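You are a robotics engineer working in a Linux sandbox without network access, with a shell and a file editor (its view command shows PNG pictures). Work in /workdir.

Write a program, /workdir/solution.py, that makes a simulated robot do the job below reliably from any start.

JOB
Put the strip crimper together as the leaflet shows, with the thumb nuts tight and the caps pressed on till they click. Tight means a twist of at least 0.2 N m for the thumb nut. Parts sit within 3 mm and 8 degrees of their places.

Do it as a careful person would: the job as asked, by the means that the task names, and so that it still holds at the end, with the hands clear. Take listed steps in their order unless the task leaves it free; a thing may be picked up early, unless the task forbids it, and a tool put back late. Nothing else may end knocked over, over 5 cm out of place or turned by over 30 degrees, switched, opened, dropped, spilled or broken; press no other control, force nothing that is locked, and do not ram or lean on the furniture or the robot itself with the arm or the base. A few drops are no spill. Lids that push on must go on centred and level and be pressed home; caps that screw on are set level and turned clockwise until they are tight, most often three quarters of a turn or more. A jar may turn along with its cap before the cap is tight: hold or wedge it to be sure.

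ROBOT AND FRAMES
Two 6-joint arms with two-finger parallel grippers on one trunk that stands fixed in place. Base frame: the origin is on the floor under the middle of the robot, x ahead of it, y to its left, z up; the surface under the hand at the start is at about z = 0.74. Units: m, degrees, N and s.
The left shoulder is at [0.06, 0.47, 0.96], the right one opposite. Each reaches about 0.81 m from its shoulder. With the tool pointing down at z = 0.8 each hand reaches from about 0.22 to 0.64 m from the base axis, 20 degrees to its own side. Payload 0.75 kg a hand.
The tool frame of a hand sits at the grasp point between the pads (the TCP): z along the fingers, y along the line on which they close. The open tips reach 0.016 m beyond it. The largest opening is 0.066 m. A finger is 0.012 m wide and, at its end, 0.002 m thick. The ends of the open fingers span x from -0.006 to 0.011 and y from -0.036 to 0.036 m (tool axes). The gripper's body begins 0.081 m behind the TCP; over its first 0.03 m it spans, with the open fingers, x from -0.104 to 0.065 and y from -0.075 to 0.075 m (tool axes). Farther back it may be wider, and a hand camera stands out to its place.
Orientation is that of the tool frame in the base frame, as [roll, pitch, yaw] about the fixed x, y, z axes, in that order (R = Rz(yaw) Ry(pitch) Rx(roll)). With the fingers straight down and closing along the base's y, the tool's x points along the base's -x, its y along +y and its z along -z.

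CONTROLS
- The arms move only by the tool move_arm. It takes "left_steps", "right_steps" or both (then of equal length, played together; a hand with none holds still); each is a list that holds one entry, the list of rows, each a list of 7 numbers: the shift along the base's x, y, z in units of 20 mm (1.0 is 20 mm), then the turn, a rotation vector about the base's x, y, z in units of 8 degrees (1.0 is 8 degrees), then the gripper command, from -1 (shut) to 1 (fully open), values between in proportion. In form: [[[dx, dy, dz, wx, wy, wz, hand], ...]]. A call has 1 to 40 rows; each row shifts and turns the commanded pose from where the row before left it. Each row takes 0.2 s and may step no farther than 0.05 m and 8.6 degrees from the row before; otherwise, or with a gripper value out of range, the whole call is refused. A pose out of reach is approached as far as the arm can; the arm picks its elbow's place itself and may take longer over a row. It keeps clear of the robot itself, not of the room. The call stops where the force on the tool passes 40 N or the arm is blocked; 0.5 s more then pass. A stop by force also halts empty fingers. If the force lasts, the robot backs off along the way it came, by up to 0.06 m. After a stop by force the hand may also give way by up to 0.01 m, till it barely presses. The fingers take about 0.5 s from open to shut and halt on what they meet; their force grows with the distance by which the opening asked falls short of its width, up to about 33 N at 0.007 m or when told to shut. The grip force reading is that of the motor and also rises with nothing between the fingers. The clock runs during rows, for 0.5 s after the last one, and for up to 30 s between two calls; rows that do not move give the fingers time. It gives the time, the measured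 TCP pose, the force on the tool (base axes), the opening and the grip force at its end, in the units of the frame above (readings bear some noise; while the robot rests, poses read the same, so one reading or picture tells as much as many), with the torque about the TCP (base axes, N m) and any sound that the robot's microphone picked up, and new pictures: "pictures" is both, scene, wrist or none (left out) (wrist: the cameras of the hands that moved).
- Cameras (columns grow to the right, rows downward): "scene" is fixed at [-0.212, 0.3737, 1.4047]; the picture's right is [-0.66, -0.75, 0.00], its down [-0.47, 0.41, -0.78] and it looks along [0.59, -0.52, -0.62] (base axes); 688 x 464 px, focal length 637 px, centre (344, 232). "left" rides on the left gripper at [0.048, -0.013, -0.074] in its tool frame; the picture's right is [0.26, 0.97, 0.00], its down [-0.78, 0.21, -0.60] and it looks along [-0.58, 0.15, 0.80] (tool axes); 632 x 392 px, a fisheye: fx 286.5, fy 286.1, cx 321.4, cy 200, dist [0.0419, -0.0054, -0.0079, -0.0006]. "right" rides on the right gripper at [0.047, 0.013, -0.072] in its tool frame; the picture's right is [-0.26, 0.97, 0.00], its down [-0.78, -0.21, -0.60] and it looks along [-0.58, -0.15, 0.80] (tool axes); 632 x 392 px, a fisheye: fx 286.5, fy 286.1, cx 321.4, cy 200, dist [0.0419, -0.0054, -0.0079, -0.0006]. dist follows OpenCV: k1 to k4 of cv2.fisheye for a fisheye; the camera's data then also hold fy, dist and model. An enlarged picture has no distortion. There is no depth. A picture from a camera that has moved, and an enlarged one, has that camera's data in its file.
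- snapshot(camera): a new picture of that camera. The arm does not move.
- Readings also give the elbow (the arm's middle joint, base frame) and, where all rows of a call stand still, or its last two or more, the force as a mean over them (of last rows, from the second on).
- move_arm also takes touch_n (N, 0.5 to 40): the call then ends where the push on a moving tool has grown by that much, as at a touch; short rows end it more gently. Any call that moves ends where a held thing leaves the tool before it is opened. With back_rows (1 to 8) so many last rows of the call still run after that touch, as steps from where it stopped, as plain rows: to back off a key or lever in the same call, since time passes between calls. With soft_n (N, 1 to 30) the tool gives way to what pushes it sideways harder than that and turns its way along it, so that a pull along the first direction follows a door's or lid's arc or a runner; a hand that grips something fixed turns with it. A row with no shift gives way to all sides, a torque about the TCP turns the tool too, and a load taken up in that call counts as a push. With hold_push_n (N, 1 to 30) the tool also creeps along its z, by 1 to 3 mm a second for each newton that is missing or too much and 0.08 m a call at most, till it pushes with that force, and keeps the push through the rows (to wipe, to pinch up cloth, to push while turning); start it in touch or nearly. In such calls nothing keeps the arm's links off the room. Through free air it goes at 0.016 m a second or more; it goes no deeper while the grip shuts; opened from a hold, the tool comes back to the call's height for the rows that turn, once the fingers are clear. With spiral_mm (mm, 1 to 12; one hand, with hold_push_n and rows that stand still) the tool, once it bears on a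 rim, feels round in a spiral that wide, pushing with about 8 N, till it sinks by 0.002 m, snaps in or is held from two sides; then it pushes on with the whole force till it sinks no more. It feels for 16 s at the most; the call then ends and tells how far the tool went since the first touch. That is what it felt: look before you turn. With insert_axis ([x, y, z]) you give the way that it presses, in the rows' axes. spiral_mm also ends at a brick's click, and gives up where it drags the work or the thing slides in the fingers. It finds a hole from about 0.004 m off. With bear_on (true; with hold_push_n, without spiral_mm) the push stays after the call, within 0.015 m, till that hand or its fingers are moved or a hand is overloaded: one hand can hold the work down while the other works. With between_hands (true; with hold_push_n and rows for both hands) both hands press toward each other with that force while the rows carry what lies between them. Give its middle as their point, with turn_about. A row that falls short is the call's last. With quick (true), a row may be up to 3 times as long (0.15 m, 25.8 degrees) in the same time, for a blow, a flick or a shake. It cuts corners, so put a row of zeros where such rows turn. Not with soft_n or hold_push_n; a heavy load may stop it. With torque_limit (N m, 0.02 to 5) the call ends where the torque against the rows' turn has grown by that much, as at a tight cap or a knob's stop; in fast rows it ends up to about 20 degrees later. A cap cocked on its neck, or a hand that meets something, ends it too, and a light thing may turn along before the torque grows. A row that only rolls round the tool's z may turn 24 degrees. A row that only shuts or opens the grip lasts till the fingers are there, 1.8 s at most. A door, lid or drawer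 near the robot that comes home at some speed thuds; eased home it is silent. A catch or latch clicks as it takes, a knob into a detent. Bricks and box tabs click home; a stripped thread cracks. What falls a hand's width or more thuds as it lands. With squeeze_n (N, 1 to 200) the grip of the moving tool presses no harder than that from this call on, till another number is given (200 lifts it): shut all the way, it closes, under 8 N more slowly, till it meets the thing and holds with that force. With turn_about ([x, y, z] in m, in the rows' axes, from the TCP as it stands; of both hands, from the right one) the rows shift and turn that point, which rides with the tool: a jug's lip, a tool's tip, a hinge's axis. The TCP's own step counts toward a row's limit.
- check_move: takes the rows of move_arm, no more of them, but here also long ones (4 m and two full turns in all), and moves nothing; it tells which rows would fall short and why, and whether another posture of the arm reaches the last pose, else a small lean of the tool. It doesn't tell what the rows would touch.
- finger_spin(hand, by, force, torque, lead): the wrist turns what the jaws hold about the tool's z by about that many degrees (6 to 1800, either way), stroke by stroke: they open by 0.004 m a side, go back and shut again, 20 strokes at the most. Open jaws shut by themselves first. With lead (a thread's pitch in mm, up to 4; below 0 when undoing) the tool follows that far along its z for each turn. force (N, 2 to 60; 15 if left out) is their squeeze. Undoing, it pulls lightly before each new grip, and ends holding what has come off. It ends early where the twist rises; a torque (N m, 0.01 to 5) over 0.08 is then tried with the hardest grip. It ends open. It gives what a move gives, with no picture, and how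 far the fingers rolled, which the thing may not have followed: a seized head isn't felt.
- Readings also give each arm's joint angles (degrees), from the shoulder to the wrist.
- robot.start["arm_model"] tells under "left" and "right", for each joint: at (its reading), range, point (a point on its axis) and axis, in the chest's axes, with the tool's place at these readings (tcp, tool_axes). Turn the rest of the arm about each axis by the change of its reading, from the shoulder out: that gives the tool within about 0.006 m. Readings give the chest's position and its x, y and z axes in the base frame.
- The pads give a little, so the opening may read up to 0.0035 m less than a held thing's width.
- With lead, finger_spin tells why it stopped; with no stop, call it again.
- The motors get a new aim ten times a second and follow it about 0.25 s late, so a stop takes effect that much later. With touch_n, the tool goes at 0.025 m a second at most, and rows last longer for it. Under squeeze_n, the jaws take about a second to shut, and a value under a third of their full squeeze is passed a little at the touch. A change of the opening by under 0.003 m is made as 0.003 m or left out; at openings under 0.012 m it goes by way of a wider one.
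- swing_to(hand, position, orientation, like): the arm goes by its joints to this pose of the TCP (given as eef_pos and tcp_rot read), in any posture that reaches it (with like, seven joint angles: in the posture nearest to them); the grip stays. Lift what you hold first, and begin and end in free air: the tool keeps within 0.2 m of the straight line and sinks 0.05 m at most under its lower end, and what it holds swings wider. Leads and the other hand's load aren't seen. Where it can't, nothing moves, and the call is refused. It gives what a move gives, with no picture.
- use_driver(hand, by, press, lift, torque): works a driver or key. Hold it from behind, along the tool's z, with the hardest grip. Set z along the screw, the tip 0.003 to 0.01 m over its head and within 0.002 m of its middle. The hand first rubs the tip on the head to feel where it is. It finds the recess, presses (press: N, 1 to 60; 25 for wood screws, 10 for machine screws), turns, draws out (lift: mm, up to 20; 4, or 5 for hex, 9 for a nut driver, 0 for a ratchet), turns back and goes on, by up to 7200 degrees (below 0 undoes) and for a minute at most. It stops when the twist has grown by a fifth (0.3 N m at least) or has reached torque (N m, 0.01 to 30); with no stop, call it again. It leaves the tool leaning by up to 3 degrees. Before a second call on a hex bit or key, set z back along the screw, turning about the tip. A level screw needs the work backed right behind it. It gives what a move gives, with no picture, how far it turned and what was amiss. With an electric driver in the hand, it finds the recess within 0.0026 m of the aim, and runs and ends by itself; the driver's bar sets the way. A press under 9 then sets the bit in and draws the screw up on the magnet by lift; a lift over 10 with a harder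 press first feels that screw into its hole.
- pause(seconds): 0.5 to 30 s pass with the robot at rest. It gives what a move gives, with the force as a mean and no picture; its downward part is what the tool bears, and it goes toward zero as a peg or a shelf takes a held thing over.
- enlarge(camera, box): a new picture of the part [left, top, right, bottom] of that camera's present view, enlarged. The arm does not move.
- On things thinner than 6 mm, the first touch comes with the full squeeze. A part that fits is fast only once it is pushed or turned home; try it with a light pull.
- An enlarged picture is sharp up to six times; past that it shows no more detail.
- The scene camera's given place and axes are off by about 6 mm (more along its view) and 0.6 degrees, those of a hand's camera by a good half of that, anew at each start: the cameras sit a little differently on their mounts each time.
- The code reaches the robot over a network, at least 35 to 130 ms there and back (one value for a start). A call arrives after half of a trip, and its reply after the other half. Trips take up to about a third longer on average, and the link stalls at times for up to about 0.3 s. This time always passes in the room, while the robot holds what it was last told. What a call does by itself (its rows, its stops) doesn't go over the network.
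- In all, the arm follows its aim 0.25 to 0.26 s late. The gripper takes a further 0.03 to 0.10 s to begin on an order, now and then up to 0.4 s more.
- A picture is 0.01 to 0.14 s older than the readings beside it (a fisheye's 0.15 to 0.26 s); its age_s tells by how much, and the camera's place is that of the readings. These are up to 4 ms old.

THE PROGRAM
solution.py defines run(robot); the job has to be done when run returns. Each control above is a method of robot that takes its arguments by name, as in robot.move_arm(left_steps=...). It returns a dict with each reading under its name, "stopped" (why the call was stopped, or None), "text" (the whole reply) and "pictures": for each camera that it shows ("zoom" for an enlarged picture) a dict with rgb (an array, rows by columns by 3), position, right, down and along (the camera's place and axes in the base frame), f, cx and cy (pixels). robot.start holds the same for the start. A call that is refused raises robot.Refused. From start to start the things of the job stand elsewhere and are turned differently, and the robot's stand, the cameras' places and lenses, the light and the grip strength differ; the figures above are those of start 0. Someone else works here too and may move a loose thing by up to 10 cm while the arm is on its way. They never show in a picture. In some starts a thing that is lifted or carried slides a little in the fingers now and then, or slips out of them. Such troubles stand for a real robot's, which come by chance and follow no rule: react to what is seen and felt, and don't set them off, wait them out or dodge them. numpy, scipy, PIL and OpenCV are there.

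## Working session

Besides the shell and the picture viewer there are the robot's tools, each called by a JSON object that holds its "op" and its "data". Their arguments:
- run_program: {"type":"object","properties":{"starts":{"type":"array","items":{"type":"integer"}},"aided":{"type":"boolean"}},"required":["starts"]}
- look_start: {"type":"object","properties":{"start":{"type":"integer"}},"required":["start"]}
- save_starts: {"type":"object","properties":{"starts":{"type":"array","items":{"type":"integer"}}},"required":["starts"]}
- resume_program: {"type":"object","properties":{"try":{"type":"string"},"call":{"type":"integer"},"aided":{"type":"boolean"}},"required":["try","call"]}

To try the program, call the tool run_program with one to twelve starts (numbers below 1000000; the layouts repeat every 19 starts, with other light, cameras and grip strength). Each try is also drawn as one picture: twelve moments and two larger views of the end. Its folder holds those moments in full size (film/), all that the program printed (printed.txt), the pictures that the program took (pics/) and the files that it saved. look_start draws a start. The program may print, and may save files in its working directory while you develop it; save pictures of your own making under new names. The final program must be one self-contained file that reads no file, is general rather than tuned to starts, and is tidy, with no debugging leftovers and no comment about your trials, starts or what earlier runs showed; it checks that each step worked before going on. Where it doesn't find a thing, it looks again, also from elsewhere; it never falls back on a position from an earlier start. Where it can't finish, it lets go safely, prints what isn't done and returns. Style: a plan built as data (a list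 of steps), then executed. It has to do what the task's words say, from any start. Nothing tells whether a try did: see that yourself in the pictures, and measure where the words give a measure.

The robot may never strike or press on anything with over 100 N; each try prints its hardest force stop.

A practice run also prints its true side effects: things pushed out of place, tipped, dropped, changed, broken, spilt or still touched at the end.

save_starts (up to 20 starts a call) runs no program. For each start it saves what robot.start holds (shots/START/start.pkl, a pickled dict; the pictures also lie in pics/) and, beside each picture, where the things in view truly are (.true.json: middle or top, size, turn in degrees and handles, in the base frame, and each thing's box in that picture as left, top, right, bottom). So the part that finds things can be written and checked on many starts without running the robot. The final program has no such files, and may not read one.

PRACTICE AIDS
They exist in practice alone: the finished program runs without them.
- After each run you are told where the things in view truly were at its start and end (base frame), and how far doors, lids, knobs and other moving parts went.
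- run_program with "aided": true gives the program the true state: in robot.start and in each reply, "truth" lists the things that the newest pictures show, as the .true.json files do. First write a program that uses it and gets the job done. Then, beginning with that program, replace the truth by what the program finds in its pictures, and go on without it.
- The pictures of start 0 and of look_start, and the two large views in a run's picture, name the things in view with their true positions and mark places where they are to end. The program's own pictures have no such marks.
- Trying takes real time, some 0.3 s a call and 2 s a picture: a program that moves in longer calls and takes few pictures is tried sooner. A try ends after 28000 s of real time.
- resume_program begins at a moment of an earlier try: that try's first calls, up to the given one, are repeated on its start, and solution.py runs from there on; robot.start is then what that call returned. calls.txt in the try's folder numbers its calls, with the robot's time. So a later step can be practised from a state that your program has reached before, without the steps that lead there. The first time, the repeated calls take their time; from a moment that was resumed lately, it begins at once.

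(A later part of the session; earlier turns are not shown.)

```bash
cd /workdir && cat src/7_job.py | sed -n 1,420p
```

```text
# ------------------------------------------------------------------------------------------------- the plan

# A step sets a part on a post.  `gates` are the heights above the base at which its foot meets something that it
# has to slide over, `seat` is where its foot ends, and `finish` names what makes it fast.
Step = namedtuple('Step', 'kind post gates seat finish', defaults=('slide_home',))
PLAN = [
    Step(SLEEVE, STUD_A, (.053,), 0),
    Step(SLEEVE, STUD_C, (.053,), 0),
    Step(BUSH, STUD_B, (.053,), 0),
    Step(COLLAR, STUD_B, (.034,), 0),
    Step(COLLAR, SHAFT, (.073,), 0),
    Step(PLAIN, STUD_B, (.034,), .009),
    Step(DRIVING, SHAFT, (.073, .033), .009),
    Step(GUIDE, PIN_A, (.039,), 0),
    Step(GUIDE, PIN_B, (.039,), 0),
    Step(GREEN_CAP, PIN_A, (.039,), .0305, 'press'),
    Step(GREEN_CAP, PIN_B, (.039,), .0305, 'press'),
    Step(BRIDGE, STUD_B._replace(name='studs', x=0), (.056, .053, .044), .034),
    Step(NUT, STUD_B, (.053,), .041, 'screw'),
    Step(NUT, STUD_A, (.053,), .041, 'screw'),
    Step(NUT, STUD_C, (.053,), .041, 'screw'),
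    Step(KNOB, SHAFT, (.061, .056), .044),
    Step(RED_CAP, SHAFT, (.073,), .0645, 'press'),
]

# How each kind is taken: the fingertips' height above its foot, its width between them, and the headings of the
# hand in its frame, as (first, step).
Hold = namedtuple('Hold', 'height width headings', defaults=((0, 5 * DEG),))
HOLDS = {
    SLEEVE: Hold(.013, .016), BUSH: Hold(.013, .012), GUIDE: Hold(.012, .022), COLLAR: Hold(.0012, .026),
    GREEN_CAP: Hold(.0035, .016), RED_CAP: Hold(.003, .022), NUT: Hold(.002, .026),
    PLAIN: Hold(.008, .046, (0, 20 * DEG)), DRIVING: Hold(.008, .046, (0, 20 * DEG)),
    KNOB: Hold(.007, .05, (30 * DEG, 60 * DEG)), BRIDGE: Hold(-.005, .04, (0, 180 * DEG)),
}
ROOM = .011         # by so much the fingers open wider than a part
TABLE = .74
ON_TABLE = [(kind, TABLE + SURFACES) for kind in LOOKS] + [(BRIDGE, TABLE + RESTS)]
LEDGES = 0, .033, .041  # where a part may land on the base: on its top, on a roller or on the bridge plate
CLEAR = TABLE + .115    # what passes at this height clears everything on the table
REACH = .563        # so far from its shoulder a hand gets with ease at the table from straight above
TOUCH = 9           # an upward force on a hand, in N, that its joints' friction does not feign as it sinks
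THREAD = .046       # a nut slides down to this height by itself
STROKE = 158 * DEG  # the wrist rolls so far either way
# The reading of the twist, in N m, that shows a nut to be tight at the first try, at the second and so on.  It has to
# lie above 0.2 by the wrist's friction and by its noise, which counts for less the more often it is read.
TIGHT = .33, .31, .29, .27, .25, .23


def hand_points(width):
    """Points on the outside of a hand that is open round something, and on its fingers as they hold that."""
    opening = min(width + ROOM, WIDEST)
    faces = (HALF_WIDTH, INNER_FACE, width), (HALF_WIDTH, INNER_FACE, opening), (OUTER_HALF_WIDTH, OUTER_FACE, opening)
    points = [(x * (half[0] + half[1] * d), y * (apart / 2 + face[0] + face[1] * d), -d) for half, face, apart in faces
              for d in (0, .004, .008, .013, .02, .03, .04, .05, .06) for x in np.linspace(-1, 1, 5) for y in (-1, 1)]
    points += [(x, y * (opening / 2 + out), -.05) for x in np.linspace(-.024, .024, 7) for y in (-1, 1)
               for out in np.linspace(.008, .05, 7)]
    points += product((.032, .058), (-.024, 0, .024), (-.075,))
    points += product(np.linspace(-.107, .062, 9), np.linspace(-.075, .075, 7), (-.097,))
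    return np.array(points)


def grasp(kind, yaw, lean=0.):
    """The pose of a hand that holds a part, in the part's frame."""
    height = max(HOLDS[kind].height, .002 + .006 * np.sin(lean)) if lean else HOLDS[kind].height
    return pose(downward(yaw, lean), EZ * height - radial(yaw) * TIPS[0, 3] * (kind is NUT))


def grasps(part, lean=0.):
    """The poses in the room at which a hand may hold a part."""
    first, step = HOLDS[part.kind].headings
    level = upright(part.T[:3, 3], heading(part.T))
    return [level @ grasp(part.kind, first + yaw, lean) for yaw in np.arange(0, 2 * np.pi - 1e-3, step)]


def above(part, hand, gap):
    """The pose straight above that of a hand at which its fingertips clear a part's top by a gap."""
    return shift(EZ * (part.T[2, 3] + part.kind.height + gap - hand[2, 3])) @ hand


def lean_for(reach):
    """How far a hand has to lean to get at a place so far from its shoulder."""
    return np.arcsin(min((reach - REACH) / .18 + .05, .7)) if reach > REACH else 0.


def extent(kind):
    """The radius of a ball round a part's middle that shows it with some margin."""
    return .11 if kind is BRIDGE else 1.5 * max(kind.radius, kind.height / 2) + .005


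def scatter(T, axes, distance):
    """Poses that lie round another along two axes."""
    return [shift((a * axes[0] + b * axes[1]) * distance) @ T for a, b in product((-1, 0, 1), repeat=2) if a or b]


def posts_of(kind, T):
    """Upright cylinders (x, y, radius, bottom, top) that stand in for a part."""
    if kind is BRIDGE:
        return [(*apply(T, EX * x)[:2], .021, T[2, 3], T[2, 3] + kind.height) for x in np.linspace(-.076, .076, 11)]
    return [(*T[:2, 3], np.max(r), T[2, 3] + z0, T[2, 3] + z1 + kind.dome) for r, z0, z1 in kind.solids]


class Job:
    def __init__(self, robot):
        self.robot = robot
        self.right, self.left = self.arms = Arm(robot, 'right'), Arm(robot, 'left')
        self.base = None        # its pose
        self.trays = []         # their poses
        self.loose = []         # the parts that lie about
        self.fitted = []        # the parts on the base, with their poses in its frame
        self.held = None        # the part in a hand, with its pose in that hand
        self.fast = False       # whether the present step's part has clicked or is tight
        self.blocked = []       # poses of a hand at which something was in its way
        self.missed = {}        # where a part of each kind was last missed
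        self.busy = self.right  # the arm that is over the table; the other one is parked

    # ---- getting to know the arms and the table

    def park(self, arm):
        arm.rise(CLEAR)
        arm.travel(pose(downward(0), [.3, arm.shoulder[1] * .9, TABLE + .21]))

    def use(self, arm):
        if arm is not self.busy:
            self.park(self.busy)
            self.busy = arm
        return arm

    def go_over(self, arm, hand):
        """Takes a hand, and what it holds, over everything else to a pose or to where it is above that."""
        clear = CLEAR + (max(self.held.T[2, 3], 0) if self.held else 0)
        self.use(arm).rise(clear)
        arm.travel(arm.over(hand, clear))

    def survey(self, x, y, yaw=0.):
        arm = self.right if y < -.03 else self.left
        arm.grip = WIDEST
        self.go_over(arm, arm.view(np.array([x, y, TABLE]), .35, yaw))
        return arm.look()

    def prepare(self):
        mounts = []
        for arm in self.arms:
            arm.anchor()
            arm.grip = .04
            self.park(arm)
            for lean in 0, -20 * DEG, 20 * DEG:
                arm.glide(pose(downward(0, lean), arm.hand()[:3, 3]))
                look = arm.look(arm.hand()[:3, 3], .045)
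                mount = fit_mount(look)
                if mount.match > .8:
                    break
            else:
                raise Trouble(f'the {arm.side} camera does not show its fingers')
            mounts.append(mount)
            arm.mount = inv(mount.T)
            arm.gains = white_balance(look)
        self.busy = self.left
        looks = [self.survey(x, y) for x, y in zip(cycle((.37, .46)), np.arange(.37, -.74, -.1))]
        share, slab = max((blue_slab(look, TABLE) for look in looks), key=lambda slab: slab[0])
        if share < .3:
            raise Trouble('the base is not to be seen')
        middle, sightings = slab[:3, 3], []
        for arm, distance, yaw, lean in [(self.right, .35, 0, -20), (self.right, .28, -70, -10),
                                         (self.right, .26, 0, 10), (self.right, .24, 70, 0), (self.right, .22, 20, -10),
                                         (self.left, .42, 0, 10), (self.left, .44, -25, 20)]:
            try:
                self.go_over(arm, arm.view(middle, distance, arm.bearing(middle) + yaw * DEG, lean * DEG))
            except Trouble:
                continue
            look = arm.look()
            if any(seen.arm is arm for seen, _ in sightings):
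                fit = fit_edges(look.picture, inv(arm.camera()) @ self.base, base_model, arm.covers(arm.opening),
                                [DEG] * 3 + [.006] * 3, .01)
            else:
                fit = fit_base_afresh(look, TABLE)
            log('base', arm.side, round(fit.match, 2), level=2)  #D
            if fit.match > .62:
                sightings.append((look, fit))
                self.base = calibrate(self.arms, mounts, sightings, TABLE)
                middle = self.base[:3, 3]
        if not all(any(look.arm is arm for look, _ in sightings) for arm in self.arms):
            raise Trouble('the base could not be measured')
        log('calibrated', len(sightings), self.base[:3, 3].round(4), round(heading(self.base) / DEG, 1), *[(a.offsets / DEG).round(1) for a in self.arms])  #D
        self.loose = distinct([part for look in looks for part in self.loose_in(look)])
        self.trays = find_trays(looks, TABLE)
        log('trays', *[(T[:2, 3].round(3), round(heading(T) / DEG, 1)) for T in self.trays], 'gains', *[a.gains.round(2) for a in self.arms])  #D
        log('stock', len(self.loose), *[f'{p.kind.name[:8]} {p.T[0, 3]:.2f},{p.T[1, 3]:.2f} {p.match:.2f};' for p in self.loose])  #D

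    def over_base(self, part):
        return (abs(apply(inv(self.base), part.middle)[:2]) < BASE_HALF).all()

    def loose_in(self, look):
        """The loose parts that a look shows; one of a kind that has gone missing may also lie on the base."""
        expected = [part for kind in LOOKS for part in self.stock(kind)]
        seen = [part for part in spot(look, ON_TABLE, expected) if not self.over_base(part)]
        sought = [(kind, self.base[2, 3] + ledge) for kind in self.missed if kind is not BRIDGE for ledge in LEDGES]
        posts = apply(self.base, [[post.x, post.y, 0] for post in POSTS])
        return seen + [part for part in (spot(look, sought) if sought else ())
                       if self.over_base(part) and norm((posts - part.middle)[:, :2]).min() > part.kind.radius]

    def note(self, look):
        """Puts right what is known of the loose parts; gives those that the look shows."""
        self.trays = [refit_tray(look, tray) for tray in self.trays]
        seen, known = self.loose_in(look), []
        camera, covered = inv(look.arm.camera(look.q)), look.arm.covers(look.opening)
        for part in self.loose:
            X = apply(camera @ part.T, circle(part.kind.radius, part.kind.height, 8)[:, 0])
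            if (look.picture.shows(look.picture.pixel(X), 10) & ~covered(X)).all():
                part.match *= .6
            if part.match > .25 and not any(new.kind is part.kind and norm(new.middle - part.middle) < .012
                                            for new in seen):
                known.append(part)
        self.loose = distinct(seen + known)
        return [part for part in seen if part in self.loose]

    # ---- keeping clear

    def obstacles(self, but=None):
        """Upright cylinders (x, y, radius, bottom, top) for what stands on the table."""
        top = self.base[2, 3]
        found = [(*apply(self.base, [post.x, post.y, 0])[:2], post.radius, top, top + post.height) for post in POSTS]
        if not (but and self.over_base(but)):
            found += [(*apply(self.base, [x, y, 0])[:2], .014, TABLE, top)
                      for x in np.linspace(-.088, .088, 10) for y in np.linspace(-.048, .048, 6)]
        for part in self.fitted:
            found += posts_of(part.kind, self.base @ part.T)
        for part in (part for kind in LOOKS for part in self.stock(kind) if part is not but):
            found += posts_of(part.kind, part.T)
        return np.array(found)

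    @contextmanager
    def trying(self, hand):
        """Remembers the pose of a hand if something goes wrong there, so that another is tried next."""
        try:
            yield
        except (Trouble, self.robot.Refused):
            self.blocked.append(hand)
            raise

    def crowding(self, hand, width, obstacles):
        """How near a hand that comes down to this pose gets to things, to the leaflet behind them or to the robot."""
        X = apply(hand, hand_points(width))
        near = obstacles[norm(obstacles[:, :2] - hand[:2, 3]) < .2]
        beside, below = norm(X[:, None, :2] - near[:, :2]) - near[:, 2], near[:, 4] - X[:, 2:]
        gaps, sunk = np.maximum(beside, MM - below).min(0), np.where(beside < MM, below, 0).max(0).clip(0)
        rims = np.array([np.maximum(abs(beyond_rim(tray, X)) - TRAY_WALL / 2, 2 * (X[:, 2] - tray[2, 3])).min()
                         for tray in self.trays])
        behind = (X[:, 0] - .4 * (X[:, 2] - TABLE)).max() - obstacles[:, 0].max() - .03
        before = .23 + .03 * abs(hand[0, 1]) - apply(hand, -EZ * .1)[0]
        tried = sum(norm((hand - other)[:3, 3]) < .015 and abs(hand[:3, 1] @ other[:3, 1]) > .96
                    for other in self.blocked)
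        return (3 * np.sum(np.clip(1 - gaps / .008, 0, 3) ** 2) + 12 * np.sum(np.clip(1 - rims / .006, 0, 2) ** 2)
                + sunk.sum() / .002 + max(behind, 0) / .01 + max(before, 0) / .001 + 4 * tried)

    def easiest(self, arm, hands, cost):
        """Of some poses of a hand, the one within reach that costs least."""
        best, least = None, np.inf
        for rank, hand in sorted(((cost(hand), hand) for hand in hands), key=lambda pair: pair[0]):
            q = arm.solve(hand) if rank < least else None
            if q is not None and rank + .3 * q[5] ** 2 + .3 * abs(q[5] - arm.q[5]) < least:
                best, least = hand, rank + .3 * q[5] ** 2 + .3 * abs(q[5] - arm.q[5])
        return best

    # ---- finding a part

    def arm_for(self, part):
        right, left = (arm.reach(part.middle) for arm in self.arms)
        return self.right if right < max(left, .62) else self.left

    def stock(self, kind):
        """The surest sightings of a kind, as many as are still to be fitted."""
        wanted = sum(step.kind is kind for step in PLAN) - sum(part.kind is kind for part in self.fitted)
        return sorted((part for part in self.loose if part.kind is kind), key=lambda part: -part.match)[:wanted]

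    def choose(self, kind):
        """The loose part of a kind that lies in the way on the base, or else is nearest to the right hand."""
        return min((part for part in self.stock(kind) if part.match > .5), default=None,
                   key=lambda part: self.right.reach(part.middle) + .3 * (part.match < .6) - self.over_base(part))

    def search(self, kind):
        """Goes over the table again, seeing it from other sides, till a part of a kind shows."""
        for x, yaw in (.42, 0), (.32, -50), (.5, 40):
            for y in sorted(np.arange(.45, -.8, -.13), key=lambda y: abs(y - self.missed.get(kind, EX)[1])):
                try:
                    self.note(self.survey(x, y, yaw * DEG * np.sign(y + .03)))
                except Trouble:
                    continue
                if self.choose(kind):
                    return self.choose(kind)
        raise Trouble(f'no {kind.name} is to be seen')

    def find(self, kind):
        """A part of a kind, with a fresh look at it by the hand that is to take it."""
        for _ in range(6):
            part = self.choose(kind) or self.search(kind)
            arm = self.arm_for(part)
            arm.grip = WIDEST
            for distance, lean in (.28 if kind is BRIDGE else .2, -12 * DEG), (.3, 5 * DEG):
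                self.go_over(arm, arm.view(part.middle, distance, lean=lean))
                look = arm.look()
                for seen in self.note(look):
                    if seen.kind is kind and norm(seen.middle - part.middle) < .025:
                        return seen
                log('gone', kind.name, part.middle.round(3))  #D
            part.match, self.missed[kind] = min(part.match, .5), part.middle
        raise Trouble(f'no {kind.name} stays in sight')

    # ---- taking a part

    def choose_grasp(self, part, lean=0.):
        """The best way to hold a part; next to a rim that may be a little higher or to one side."""
        arm, kind, obstacles = self.busy, part.kind, self.obstacles(but=part)
        usual = grasps(part, lean)

        def cost(hand):
            odd = norm(apply(inv(hand), part.middle) - apply(inv(usual[0]), part.middle))
            return self.crowding(hand, HOLDS[kind].width, obstacles) + odd / .0015

        hands = usual
        if kind is BRIDGE:
            up = max(part.T[2, 3] + 1.2 * MM - usual[0][2, 3], 0) * (part.T[2, 3] < TABLE + (TRAY_FLOOR + RESTS) / 2)
            hands = [shift(EZ * up) @ hand for hand in usual]
            seat = self.base @ shift([0, SHAFT.y, .06]) @ inv(part.T)
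            hands = [hand for hand in hands if arm.solve(seat @ hand) is not None] or hands
        elif any(abs(beyond_rim(tray, part.middle)) < kind.radius + .012 for tray in self.trays):
            ups = np.arange(0, min(kind.height - kind.dome - HOLDS[kind].height - .0015, .008), .0035)
            sides = (0,) if kind is NUT else (-.0025, 0, .0025)
            hands = [shift(EZ * up) @ hand @ shift(EX * x) for hand in usual for up in ups for x in sides]
        hand = self.easiest(arm, hands, cost)
        if hand is None:
            raise Trouble(f'no way to take the {kind.name}')
        log('grasp', kind.name, arm.side, 'yaw', round(wrap(heading(hand) + np.pi) / DEG), 'lean', round(lean / DEG), 'cost', round(cost(hand), 1))  #D
        return hand

    def take(self, part, hand):
        """Brings a hand down round a part, with a last look at it from close above, and grips it."""
        arm, kind = self.busy, part.kind
        arm.grip = min(HOLDS[kind].width + ROOM, WIDEST)
        self.go_over(arm, above(part, hand, .016))
        arm.glide(above(part, hand, .016), .02)
        fit = fit_part(arm.look(part.middle, extent(kind)), kind, part.T,
                       [.4 * DEG, .4 * DEG, 3 * DEG, .002, .002, .002], .003, scatter(part.T, (EX, EY), .003))
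        log('close', round(fit.match, 2), ((fit.T - part.T)[:3, 3] / MM).round(1))  #D
        if fit.match < .55:
            raise Trouble(f'the {kind.name} is not where it was')
        before, after = (upright(T[:3, 3], heading(T) * bool(kind.period)) for T in (part.T, fit.T))
        part.T, hand = fit.T, after @ inv(before) @ hand
        self.shut_on(part, hand)

    def shut_on(self, part, hand):
        """Puts the open fingers right round a part and shuts them; they may stay a little high if they touch down."""
        arm, least = self.busy, hand[2, 3]
        if arm.hand()[2, 3] > least + .005:
            arm.place(above(part, hand, .003), (0, 0, 0), 1.2 * MM)
            arm.glide(hand, .006, free=False)
        for attempt in range(10):
            error, touches = apply(inv(hand), arm.hand()[:3, 3]), arm.force[2] > TOUCH
            log('down', (error / MM).round(1), level=2)  #D
            if (abs(error) < np.array([1.1, 1.3, .8]) * MM * (1 + .2 * attempt)).all():
                break
            if attempt == 9 or touches and arm.hand()[2, 3] > least + .003:
                raise Trouble(f'something is in the way of the fingers at the {part.kind.name}')
            if touches:
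                hand = hand @ shift(EZ * min(error[2] - .5 * MM, 0))
            arm.nudge(hand, (0, 0, 0), free=not touches)
        arm.rest(4, grip=0)
        log('shut', (error / MM).round(1), 'opening', arm.opening, arm.reply[arm.side + '_grasp_force'])  #D
        self.held = Part(part.kind, inv(arm.hand()) @ part.T)
        self.held.T[1, 3] = 0
        if not self.holds():
            self.let_go()
            raise Trouble(f'the fingers missed the {part.kind.name}')

    def pick(self, part, lean=0.):
        hand = self.choose_grasp(part, lean)
        with self.trying(hand):
            self.take(part, hand)
        self.loose.remove(part)
        self.busy.glide(shift(EZ * .02) @ self.busy.hand(), .008)

    def holds(self):
        return self.held is not None and abs(self.busy.opening + 1.2 * MM - HOLDS[self.held.kind].width) < 1.3 * MM

    def measure_held(self):
        """Finds how the part lies in the fingers; it may have slid or turned there."""
        arm, kind = self.busy, self.held.kind
        if not self.holds():
            raise Trouble(f'the {kind.name} has slipped out of the fingers')
        hand, spread = arm.hand(), [3 * DEG] * 3 + [.002] * 3
        T = hand @ self.held.T
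        middle = apply(T, EZ * kind.height / 2)
        fit = fit_part(arm.look(middle, extent(kind)), kind, T, spread, .002, scatter(T, hand[:3, [0, 2]].T, .0025))
        if fit.match < .7:
            log('held?', round(fit.match, 2))  #D
            starts = [hand @ shift([x, 0, z]) @ turn(EY * tilt * DEG) @ self.held.T
                      for x in (-.003, 0, .003) for z in np.arange(-.003, .016, .003) for tilt in (-16, -8, 0, 8, 16)]
            again = fit_part(arm.look(middle, extent(kind) + .012), kind, T, spread, .0025, starts)
            fit = again if again.match > fit.match + .05 else fit
        log('held', round(fit.match, 2), fit.count, 'moved', (untwist(inv(T) @ fit.T) / ([DEG] * 3 + [MM] * 3)).round(1), 'at', ((inv(arm.hand()) @ fit.T)[:3, 3] / MM).round(2), 'axis', ((inv(arm.hand()) @ fit.T)[:2, 2] / DEG).round(1))  #D
        if fit.match < .5:
            raise Trouble(f'the {kind.name} does not lie in the fingers as it should')
        self.held.T = inv(hand) @ fit.T

    def let_go(self, room=ROOM):
        self.busy.rest()
        self.busy.rest(3, grip=HOLDS[self.held.kind].width + room)
        self.held = None

    # ---- bringing a part within the right hand's reach

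    def free_spot(self, part):
        """A free place among the trays that the busy hand gets at, if may be within the right hand's easy reach."""
        middles = np.array([T[:2, 3] for T in [self.base] + self.trays])
        low, high = np.maximum(middles.min(0) - [.17, .13], [.275, -1]), middles.max(0) + .1
        grid = plane(np.arange(low[0], high[0], .005), np.arange(low[1], high[1], .005), TABLE).reshape(-1, 3)
        room = [norm(grid[:, :2] - [x, y]) - r - .5 * (top - TABLE) for x, y, r, _, top in self.obstacles(but=part)]
        room += [norm((grid - hand[:3, 3])[:, :2]) - .01 for hand in self.blocked]
        for tray in self.trays:
            room.append(abs(beyond_rim(tray, grid)) + .008)
            grid[beyond_rim(tray, grid) < 0, 2] += TRAY_FLOOR
```

```bash
cd /workdir && cat src/7_job.py | sed -n 420,814p
```

```text
            grid[beyond_rim(tray, grid) < 0, 2] += TRAY_FLOOR
        room, reach = np.min(room, 0) - part.kind.radius, self.busy.reach(grid)
        cost = np.clip((.03 - room) / .008, 0, None) ** 2 + 2 * norm(grid - part.middle) + 1e3 * (reach > .66)
        cost += np.clip((reach - max(REACH - .015, self.busy.reach(part.middle))) / .04, 0, None) ** 2
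        cost += (self.right.reach(grid) > REACH - .015) * (150 * self.right.reach(grid) - 75)
        log('spot', grid[cost.argmin()].round(3), round(cost.min(), 1))  #D
        return grid[cost.argmin()]

    def set_down(self, point):
        arm, kind, obstacles = self.busy, self.held.kind, self.obstacles()
        point = point + EZ * max(-self.held.T[2, 3], 0)     # where the fingertips reach lower than the part
        hands = [upright(point, yaw) @ inv(self.held.T) for yaw in np.arange(0, 360, 10) * DEG]
        hand = self.easiest(arm, hands, lambda hand: self.crowding(hand, HOLDS[kind].width, obstacles))
        with self.trying(shift(point)):
            if hand is None:
                raise Trouble(f'no way to set the {kind.name} down')
            self.go_over(arm, hand)
            self.measure_held()
            hand = upright(point, heading(arm.hand() @ self.held.T)) @ inv(self.held.T)
            arm.glide(shift(EZ * .012) @ hand, .02)
            arm.glide(shift(-EZ * 2 * MM) @ hand, .003, free=False)
            T = arm.hand() @ self.held.T
            log('set down', ((T[:3, 3] - point) / MM).round(1), arm.force)  #D
            if T[2, 3] > point[2] + .005:
                raise Trouble(f'something is in the way of the {kind.name}')
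        self.loose.append(Part(kind, upright(T[:3, 3], heading(T))))
        self.let_go()

    def fetch(self, kind):
        """Gets a part of a kind into the right hand."""
        for _ in range(5):
            part, arm = self.find(kind), self.busy
            if arm is self.right and arm.reach(part.middle) < REACH:
                return self.pick(part)
            point = self.free_spot(part)
            self.pick(part, lean_for(max(arm.reach(part.middle), arm.reach(point))))
            self.set_down(point)
        raise Trouble(f'the {kind.name} stays out of reach')

    # ---- setting a part on the base

    def fit_base(self, look, base, spread, reach):
        """Fits the base near a pose, past the fingers and whatever else hides it."""
        camera, fingers = self.right.camera(), self.right.covers(look.opening)
        parts = [(part.kind, base @ part.T) for part in self.fitted]
        parts += [(self.held.kind, self.right.hand() @ self.held.T)] if self.held else []
        bodies = [(x, y, r + MM, z0 - MM, z1 + .5 * MM) for kind, T in parts for x, y, r, z0, z1 in posts_of(kind, T)]

        def covered(X):
            return fingers(X) | behind_cylinders(apply(camera, X), camera[:3, 3], bodies)
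        fit = fit_edges(look.picture, inv(camera) @ base, base_model, covered, spread, reach)
        log('base', round(fit.match, 2), fit.count, (untwist(inv(self.base) @ camera @ fit.T) / ([DEG] * 3 + [MM] * 3)).round(2), level=1 + (reach > .005 and fit.match < .65))  #D
        return fit._replace(T=camera @ fit.T)

    def measure_base(self):
        look = self.right.look(apply(self.right.camera(), [0, 0, .1]), 1)
        fit = self.fit_base(look, self.base, [.15 * DEG, .15 * DEG, DEG, .003, .003, .001], .004)
        if fit.match < .6:
            raise Trouble('the base is not where it was')
        self.base = fit.T

    def find_base(self):
        """Finds the base from high up, also if it has been moved."""
        arm, middle = self.right, self.base[:3, 3]
        for yaw in 0, 50, -50:
            self.go_over(arm, arm.view(middle, .36, arm.bearing(middle) + yaw * DEG))
            look, starts = arm.look(), [self.base]
            share, slab = blue_slab(look, TABLE)
            if share > .15:
                middle = np.r_[slab[:2, 3], self.base[2, 3]]
                slab = upright(middle, heading(self.base) + wrap(heading(slab) - heading(self.base), np.pi))
                starts += [slab] + scatter(slab, slab[:3, :2].T, .012)
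            spread = [.15 * DEG, .15 * DEG, 6 * DEG, .02, .02, .002]
            fit = max((self.fit_base(look, start, spread, .008) for start in starts), key=lambda fit: fit.match)
            if fit.match > .65:
                self.base = fit.T
                return self.note(look)
        raise Trouble('the base is not to be seen')

    def draw_near(self):
        """Draws the base toward the robot by its shaft, if the right hand cannot get at all its posts from above."""
        arm = self.right
        height = max([.03] + [part.T[2, 3] + part.kind.height + .004 for part in self.fitted
                              if part.kind in (DRIVING, KNOB)])
        for _ in range(3):
            far = max(apply(self.base, [[post.x, post.y, 0] for post in POSTS]), key=arm.reach)
            log('far', round(arm.reach(far), 3))  #D
            if arm.reach(far) < REACH + .009:
                return
            way = -radial(arm.bearing(far)) * (arm.reach(far) - REACH - .002)
            shaft, obstacles = apply(self.base, [SHAFT.x, SHAFT.y, height]), self.obstacles()
            hands = [pose(downward(yaw, lean_for(arm.reach(shaft))), shaft) for yaw in np.arange(0, 360, 10) * DEG]
            hand = self.easiest(arm, hands, lambda hand: self.crowding(hand, 2 * SHAFT.radius, obstacles)
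                                + 5 * abs(hand[:3, 0] @ unit(way)))
            if hand is None:
                break
            arm.grip = WIDEST
            self.go_over(arm, hand)
            self.measure_base()
            hand[:3, 3] = apply(self.base, [SHAFT.x, SHAFT.y, height])
            arm.grip = 2 * SHAFT.radius + ROOM
            arm.place(shift(EZ * (SHAFT.height + .004 - height)) @ hand, (0, 0, 0), 1.2 * MM)
            arm.glide(hand, .006, free=False)
            arm.rest(4, grip=0)
            if abs(arm.opening - 2 * SHAFT.radius) < .004:
                arm.haul(way)
            self.base = shift((arm.hand() - hand)[:3, 3] * [1, 1, 0]) @ self.base
            arm.rest()
            arm.rest(3, grip=2 * SHAFT.radius + ROOM)
            arm.rise(CLEAR)
            arm.grip = WIDEST
            self.find_base()
        raise Trouble('the base stays out of reach')

    def turns_for(self, step):
        """The headings, in the base's frame, at which a part may be set on."""
        if step.kind is BRIDGE:
            return [0.]
        mate = {DRIVING: PLAIN, KNOB: DRIVING}.get(step.kind)
        if mate is None:
            return np.arange(0, 360, 10) * DEG
        phase = next(heading(part.T) for part in self.fitted if part.kind is mate)
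        return phase + np.arange(0, 360, 60) * DEG if mate is DRIVING else -phase + np.arange(10, 360, 20) * DEG

    def hand_at(self, step, height, yaw):
        """The pose of the hand at which its part is on the step's post, with its foot at a height."""
        return self.base @ upright([step.post.x, step.post.y, height], yaw) @ inv(self.held.T)

    def foot(self, step):
        """Where the foot of the held part is, from the foot of its post."""
        return (inv(self.base) @ self.right.hand() @ self.held.T)[:3, 3] - [step.post.x, step.post.y, 0]

    def bring_over(self, step):
        """Takes the held part to just above its post; gives its heading in the base's frame."""
        arm, obstacles = self.right, self.obstacles()

        def cost(hand):
            camera = apply(inv(self.base) @ hand, arm.mount[:3, 3])
            return self.crowding(hand, HOLDS[step.kind].width, obstacles) + norm(camera[:2] / BASE_HALF) ** 2

        hand = self.easiest(arm, [self.hand_at(step, step.seat, yaw) for yaw in self.turns_for(step)], cost)
        if hand is None:
            raise Trouble(f'the {step.post.name} is out of reach')
        yaw = heading(inv(self.base) @ hand @ self.held.T)
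        self.go_over(arm, hand)
        self.measure_held()
        self.measure_base()
        arm.glide(self.hand_at(step, (SHAFT if step.kind is BRIDGE else step.post).height + .005, yaw))
        return yaw

    def pass_gate(self, step, gate, yaw):
        """Gets the held part's foot over the end of a post: aims, dips, and tries again if it stands on top.

        A part with teeth or flats is rocked about its axis, and turned a little at later tries.
        Gives the heading that worked.
        """
        arm, keyed = self.right, step.kind in (DRIVING, KNOB)

        def on_top():
            return self.foot(step)[2] > gate - 3 * MM and norm(self.foot(step)[:2]) < 1.8 * MM

        for yaw in yaw + np.radians([0, 0, 0, 4, -4, 0, 9, -9, 18, -18, 30]) * keyed:
            self.measure_held()
            self.measure_base()
            focus = self.held.T[:3, 3]
            arm.place(self.hand_at(step, gate + 1.5 * MM, yaw), focus, .5 * MM)
            before = self.foot(step)  #D
            arm.nudge(self.hand_at(step, gate - 2.5 * MM, yaw), focus, rows=2, free=False)
            dipped = self.foot(step)  #D
            for force in 2.5, 5:
                if on_top():
                    arm.push(self.hand_at(step, min(self.foot(step)[2], gate), yaw), force, 2)
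            pushed = self.foot(step)  #D
            for angle in arm.q[5] + np.radians([3, -3, 0]):
                if keyed and on_top():
                    arm.roll(angle, 2 * DEG)
            log('gate', gate, 'from', ((before - EZ * gate) / MM).round(1), 'dip', ((dipped - EZ * gate) / MM).round(1), 'push', ((pushed - EZ * gate) / MM).round(1), 'to', ((self.foot(step) - EZ * gate) / MM).round(1), arm.force)  #D
            if self.foot(step)[2] < gate - 2.8 * MM:
                return yaw
            arm.glide(self.hand_at(step, gate + .004, yaw))
        raise Trouble(f'the {step.kind.name} does not go on the {step.post.name}')

    def slide_home(self, step, yaw):
        self.right.glide(self.hand_at(step, step.seat - MM, yaw), .005, free=False)
        for force in 3, 6:
            if self.foot(step)[2] > step.seat + 1.5 * MM:
                self.right.push(self.hand_at(step, self.foot(step)[2], yaw), force)
        log('seat', ((self.foot(step) - EZ * step.seat) / MM).round(2), self.right.force)  #D
        if self.foot(step)[2] > step.seat + .0025:
            self.measure_held()
            if self.foot(step)[2] > step.seat + .0025:
                raise Trouble(f'the {step.kind.name} sticks on the {step.post.name}')
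        self.let_go()

    def press(self, step, yaw):
        """Presses a cap on, harder and harder, till it clicks."""
        arm = self.right
        for force in 5, 8, 11, 14, 18, 22, 26:
            arm.push(self.hand_at(step, max(self.foot(step)[2], step.seat), yaw), force)
            log('press', force, (self.foot(step) / MM).round(2), arm.force, arm.heard)  #D
            if self.is_fast(step):
                return self.let_go()
        raise Trouble(f'the {step.kind.name} does not click')

    def screw(self, step, yaw):
        """Sets a nut on its thread and runs it down stroke by stroke, then tightens it."""
        arm, stiff, twists = self.right, False, []
        if self.foot(step)[2] > THREAD - MM:
            arm.glide(self.hand_at(step, THREAD, yaw), .005, free=False)
            arm.push(self.hand_at(step, self.foot(step)[2], yaw), 3)
            self.measure_held()
        for _ in range(20):
            nut = arm.hand() @ self.held.T
            if stiff:
                twists.append(self.tighten())
                self.fast = max(twists) > min(TIGHT[:len(twists)])
                stiff = twists[-1] > .12
            else:
                stiff = self.stroke(slowly=self.foot(step)[2] < step.seat + .002)
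            log('stroke', stiff, (self.foot(step) / MM).round(1), arm.force, np.round(twists, 2), arm.heard)  #D
            strayed = stiff or norm((arm.hand() @ self.held.T - nut)[:2, 3]) > 2.5 * MM
            self.let_go(ROOM if strayed or self.fast else .008)
            if self.fast:
                return
            if strayed:     # fingers that slip on the nut creep off its middle, and would catch on it going back
                arm.glide(shift(EZ * .012) @ self.round_nut(nut))
            arm.roll(-STROKE)
            self.grip_nut(upright(nut[:3, 3], heading(nut)), firmly=stiff)
        raise Trouble(f'the {step.kind.name} does not get tight')

    def stroke(self, slowly):
        """Turns the nut clockwise as far as the wrist goes; tells whether it has begun to bear."""
        arm = self.right
        for angle in np.arange(STROKE, arm.q[5], -16 * DEG)[::-1] if slowly else [STROKE]:
            before = arm.hand()[:2, 3]
            try:
                arm.roll(angle, (9 if slowly else 23) * DEG, torque_limit=.15)
            except Trouble:
                if 'torque' not in (arm.reply['stopped'] or ''):
                    raise
                arm.anchor()
                return True
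            log('roll', round((arm.q[5] - angle) / DEG, 1), arm.twist, round(norm(arm.hand()[:2, 3] - before) / MM, 1), level=2)  #D
            if arm.twist > .2 or slowly and norm(arm.hand()[:2, 3] - before) > 1.7 * MM:
                return True
        return False

    def round_nut(self, T):
        """The pose at which the right hand, turned as it is, has a nut on the axis of its wrist."""
        return shift(T[:3, 3] + EZ * .004) @ grasp(NUT, heading(self.right.hand()) + np.pi)

    def grip_nut(self, T, firmly):
        """Takes a nut on its stud anew; nearer to the middle of the fingertips than the wrist's axis it slips less."""
        fit = fit_part(self.right.look(apply(T, EZ * NUT.height / 2), extent(NUT)), NUT, T,
                       [2 * DEG, 2 * DEG, 5 * DEG, .002, .002, .002], .002, scatter(T, (EX, EY), .002), NUT.period / 2)
        if fit.match < .6:
            raise Trouble(f'the {NUT.name} is not where it was')
        self.shut_on(Part(NUT, fit.T), self.round_nut(fit.T) @ shift(-EX * TIPS[0, 3] / 2 * firmly))

    def tighten(self):
        """Turns the nut degree by degree till it is tight or the fingers have slipped; gives the twist that it took."""
        arm, start, twists = self.right, self.right.q[5], [0, 0]
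        for angle in np.arange(2, 28, 1.4) * DEG:
            arm.roll(start + angle)
            twists.append(arm.twist)
            if np.mean(twists[-3:]) > max(TIGHT):
                break
        log('twists', twists[2:])  #D
        return np.convolve(twists, [1 / 3] * 3).max()

    # ---- checking a step, and going on after trouble

    def is_fast(self, step):
        clicked = 'snap' in self.right.heard or 'click' in self.right.heard
        return {'slide_home': True, 'press': clicked, 'screw': self.fast}[step.finish]

    def on_post(self, step, yaw):
        """The step's part as it is seen on its post, at whatever height, or None."""
        kind = step.kind
        T = self.base @ upright([step.post.x, step.post.y, step.seat], yaw)
        for lifts in [0], np.arange(.002, step.gates[0] - step.seat + .004, .004):
            look = self.right.look(apply(T, EZ * (kind.height + lifts[-1]) / 2), extent(kind) + lifts[-1] / 2)
            first, *others = (shift(EZ * lift) @ T for lift in lifts)
            fit = fit_part(look, kind, first, [DEG, DEG, 5 * DEG, .001, .001, .002], .002,
                           others + scatter(first, (EX, EY), .0015), kind.period / 2 * (kind is not BRIDGE))
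            log('check', round(fit.match, 2), (untwist(inv(T) @ fit.T) / ([DEG] * 3 + [MM] * 3)).round(1))  #D
            if fit.match > .6 and norm((fit.T - T)[:2, 3]) < .004:
                return Part(kind, fit.T)
        return None

    def accept(self, step, part):
        """Takes note of a part if it is fast and in its place."""
        T = inv(self.base) @ part.T
        if self.is_fast(step) and T[2, 3] < step.seat + .0025 and T[2, 2] > np.cos(5 * DEG):
            self.fitted.append(Part(step.kind, T))
            return True
        return False

    def finish(self, step, yaw):
        getattr(self, step.finish)(step, yaw)
        self.right.rise(self.base[2, 3] + SHAFT.height + .012)
        self.right.rest(2, grip=WIDEST)
        part = self.on_post(step, yaw)
        if not (part and self.accept(step, part)):
            raise Trouble(f'the {step.kind.name} is not in its place')

    def attempt(self, step):
        if self.held is None:
            self.draw_near()
            self.fetch(step.kind)
        yaw = self.bring_over(step)
        checkpoint(self, 'hover')  #D
        with self.trying(self.hand_at(step, step.seat, yaw)):
            for gate in step.gates:
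                yaw = self.pass_gate(step, gate, yaw)
            self.finish(step, yaw)

    def free_hand(self, step):
        """Gets the hand clear and empty after some trouble; what is on its post stays there."""
        arm = self.busy
        arm.anchor()
        if self.held and not self.holds():
            self.missed[self.held.kind] = point = np.r_[arm.hand()[:2, 3], TABLE + SURFACES]
            self.loose.append(Part(self.held.kind, upright(point), .55))
            self.held = None
        if self.held and arm is self.right:
            foot = self.foot(step)
            if norm(foot[:2]) < .005 and foot[2] < step.gates[0] - .003:
                self.let_go()
        arm.rise(CLEAR)
        arm.anchor()
        arm.grip = 0 if self.held else WIDEST
        if arm is self.right:
            self.find_base()
        if self.held:
            self.set_down(self.free_spot(Part(self.held.kind, arm.hand() @ self.held.T)))

    def go_on(self, step):
        """Goes on with a step that went wrong, from wherever its part has got to."""
        arm, point = self.right, apply(self.base, [step.post.x, step.post.y, step.seat])
        if self.busy is arm:
            arm.grip = WIDEST
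            self.go_over(arm, arm.view(point, .2, lean=-12 * DEG))
            self.measure_base()
            part = self.on_post(step, 0)
            if part and self.accept(step, part):
                return None
            if part:
                hand = self.choose_grasp(part)
                with self.trying(hand):
                    self.take(part, hand)
                if step.finish != 'slide_home' and self.foot(step)[2] < step.gates[0] - .003:
                    return self.finish(step, heading(inv(self.base) @ part.T))
        return self.attempt(step)

    def carry_out(self, step):
        self.fast, self.right.heard, failed = False, '', None
        for _ in range(8):
            try:
                if failed is None:
                    return self.attempt(step)
                self.free_hand(step)
                return self.go_on(step)
            except (Trouble, self.robot.Refused) as trouble:
                log('TROUBLE', trouble)  #D
                failed = trouble
        raise Trouble(failed)

    def leave(self, step):
        """Sets down what is still held and takes the hands clear."""
        for _ in range(4):
            try:
                if self.held:
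                    self.free_hand(step)
            except (Trouble, self.robot.Refused) as trouble:
                print(f'While setting a part down: {trouble}.')
        try:
            self.busy.anchor()
            self.park(self.busy)
        except (Trouble, self.robot.Refused) as trouble:
            print(f'The hand could not be taken clear: {trouble}.')


def run(robot):
    job, steps = Job(robot), list(PLAN)
    try:
        job.prepare()
        while steps:
            checkpoint(job, len(PLAN) - len(steps))  #D
            job.carry_out(steps[0])
            steps.pop(0)
        print('The strip crimper is assembled.')
    except (Trouble, robot.Refused) as trouble:
        print(f'Stopped: {trouble}. Not done: {", ".join(step.kind.name for step in steps)}.')
    job.leave(steps[0] if steps else None)
```

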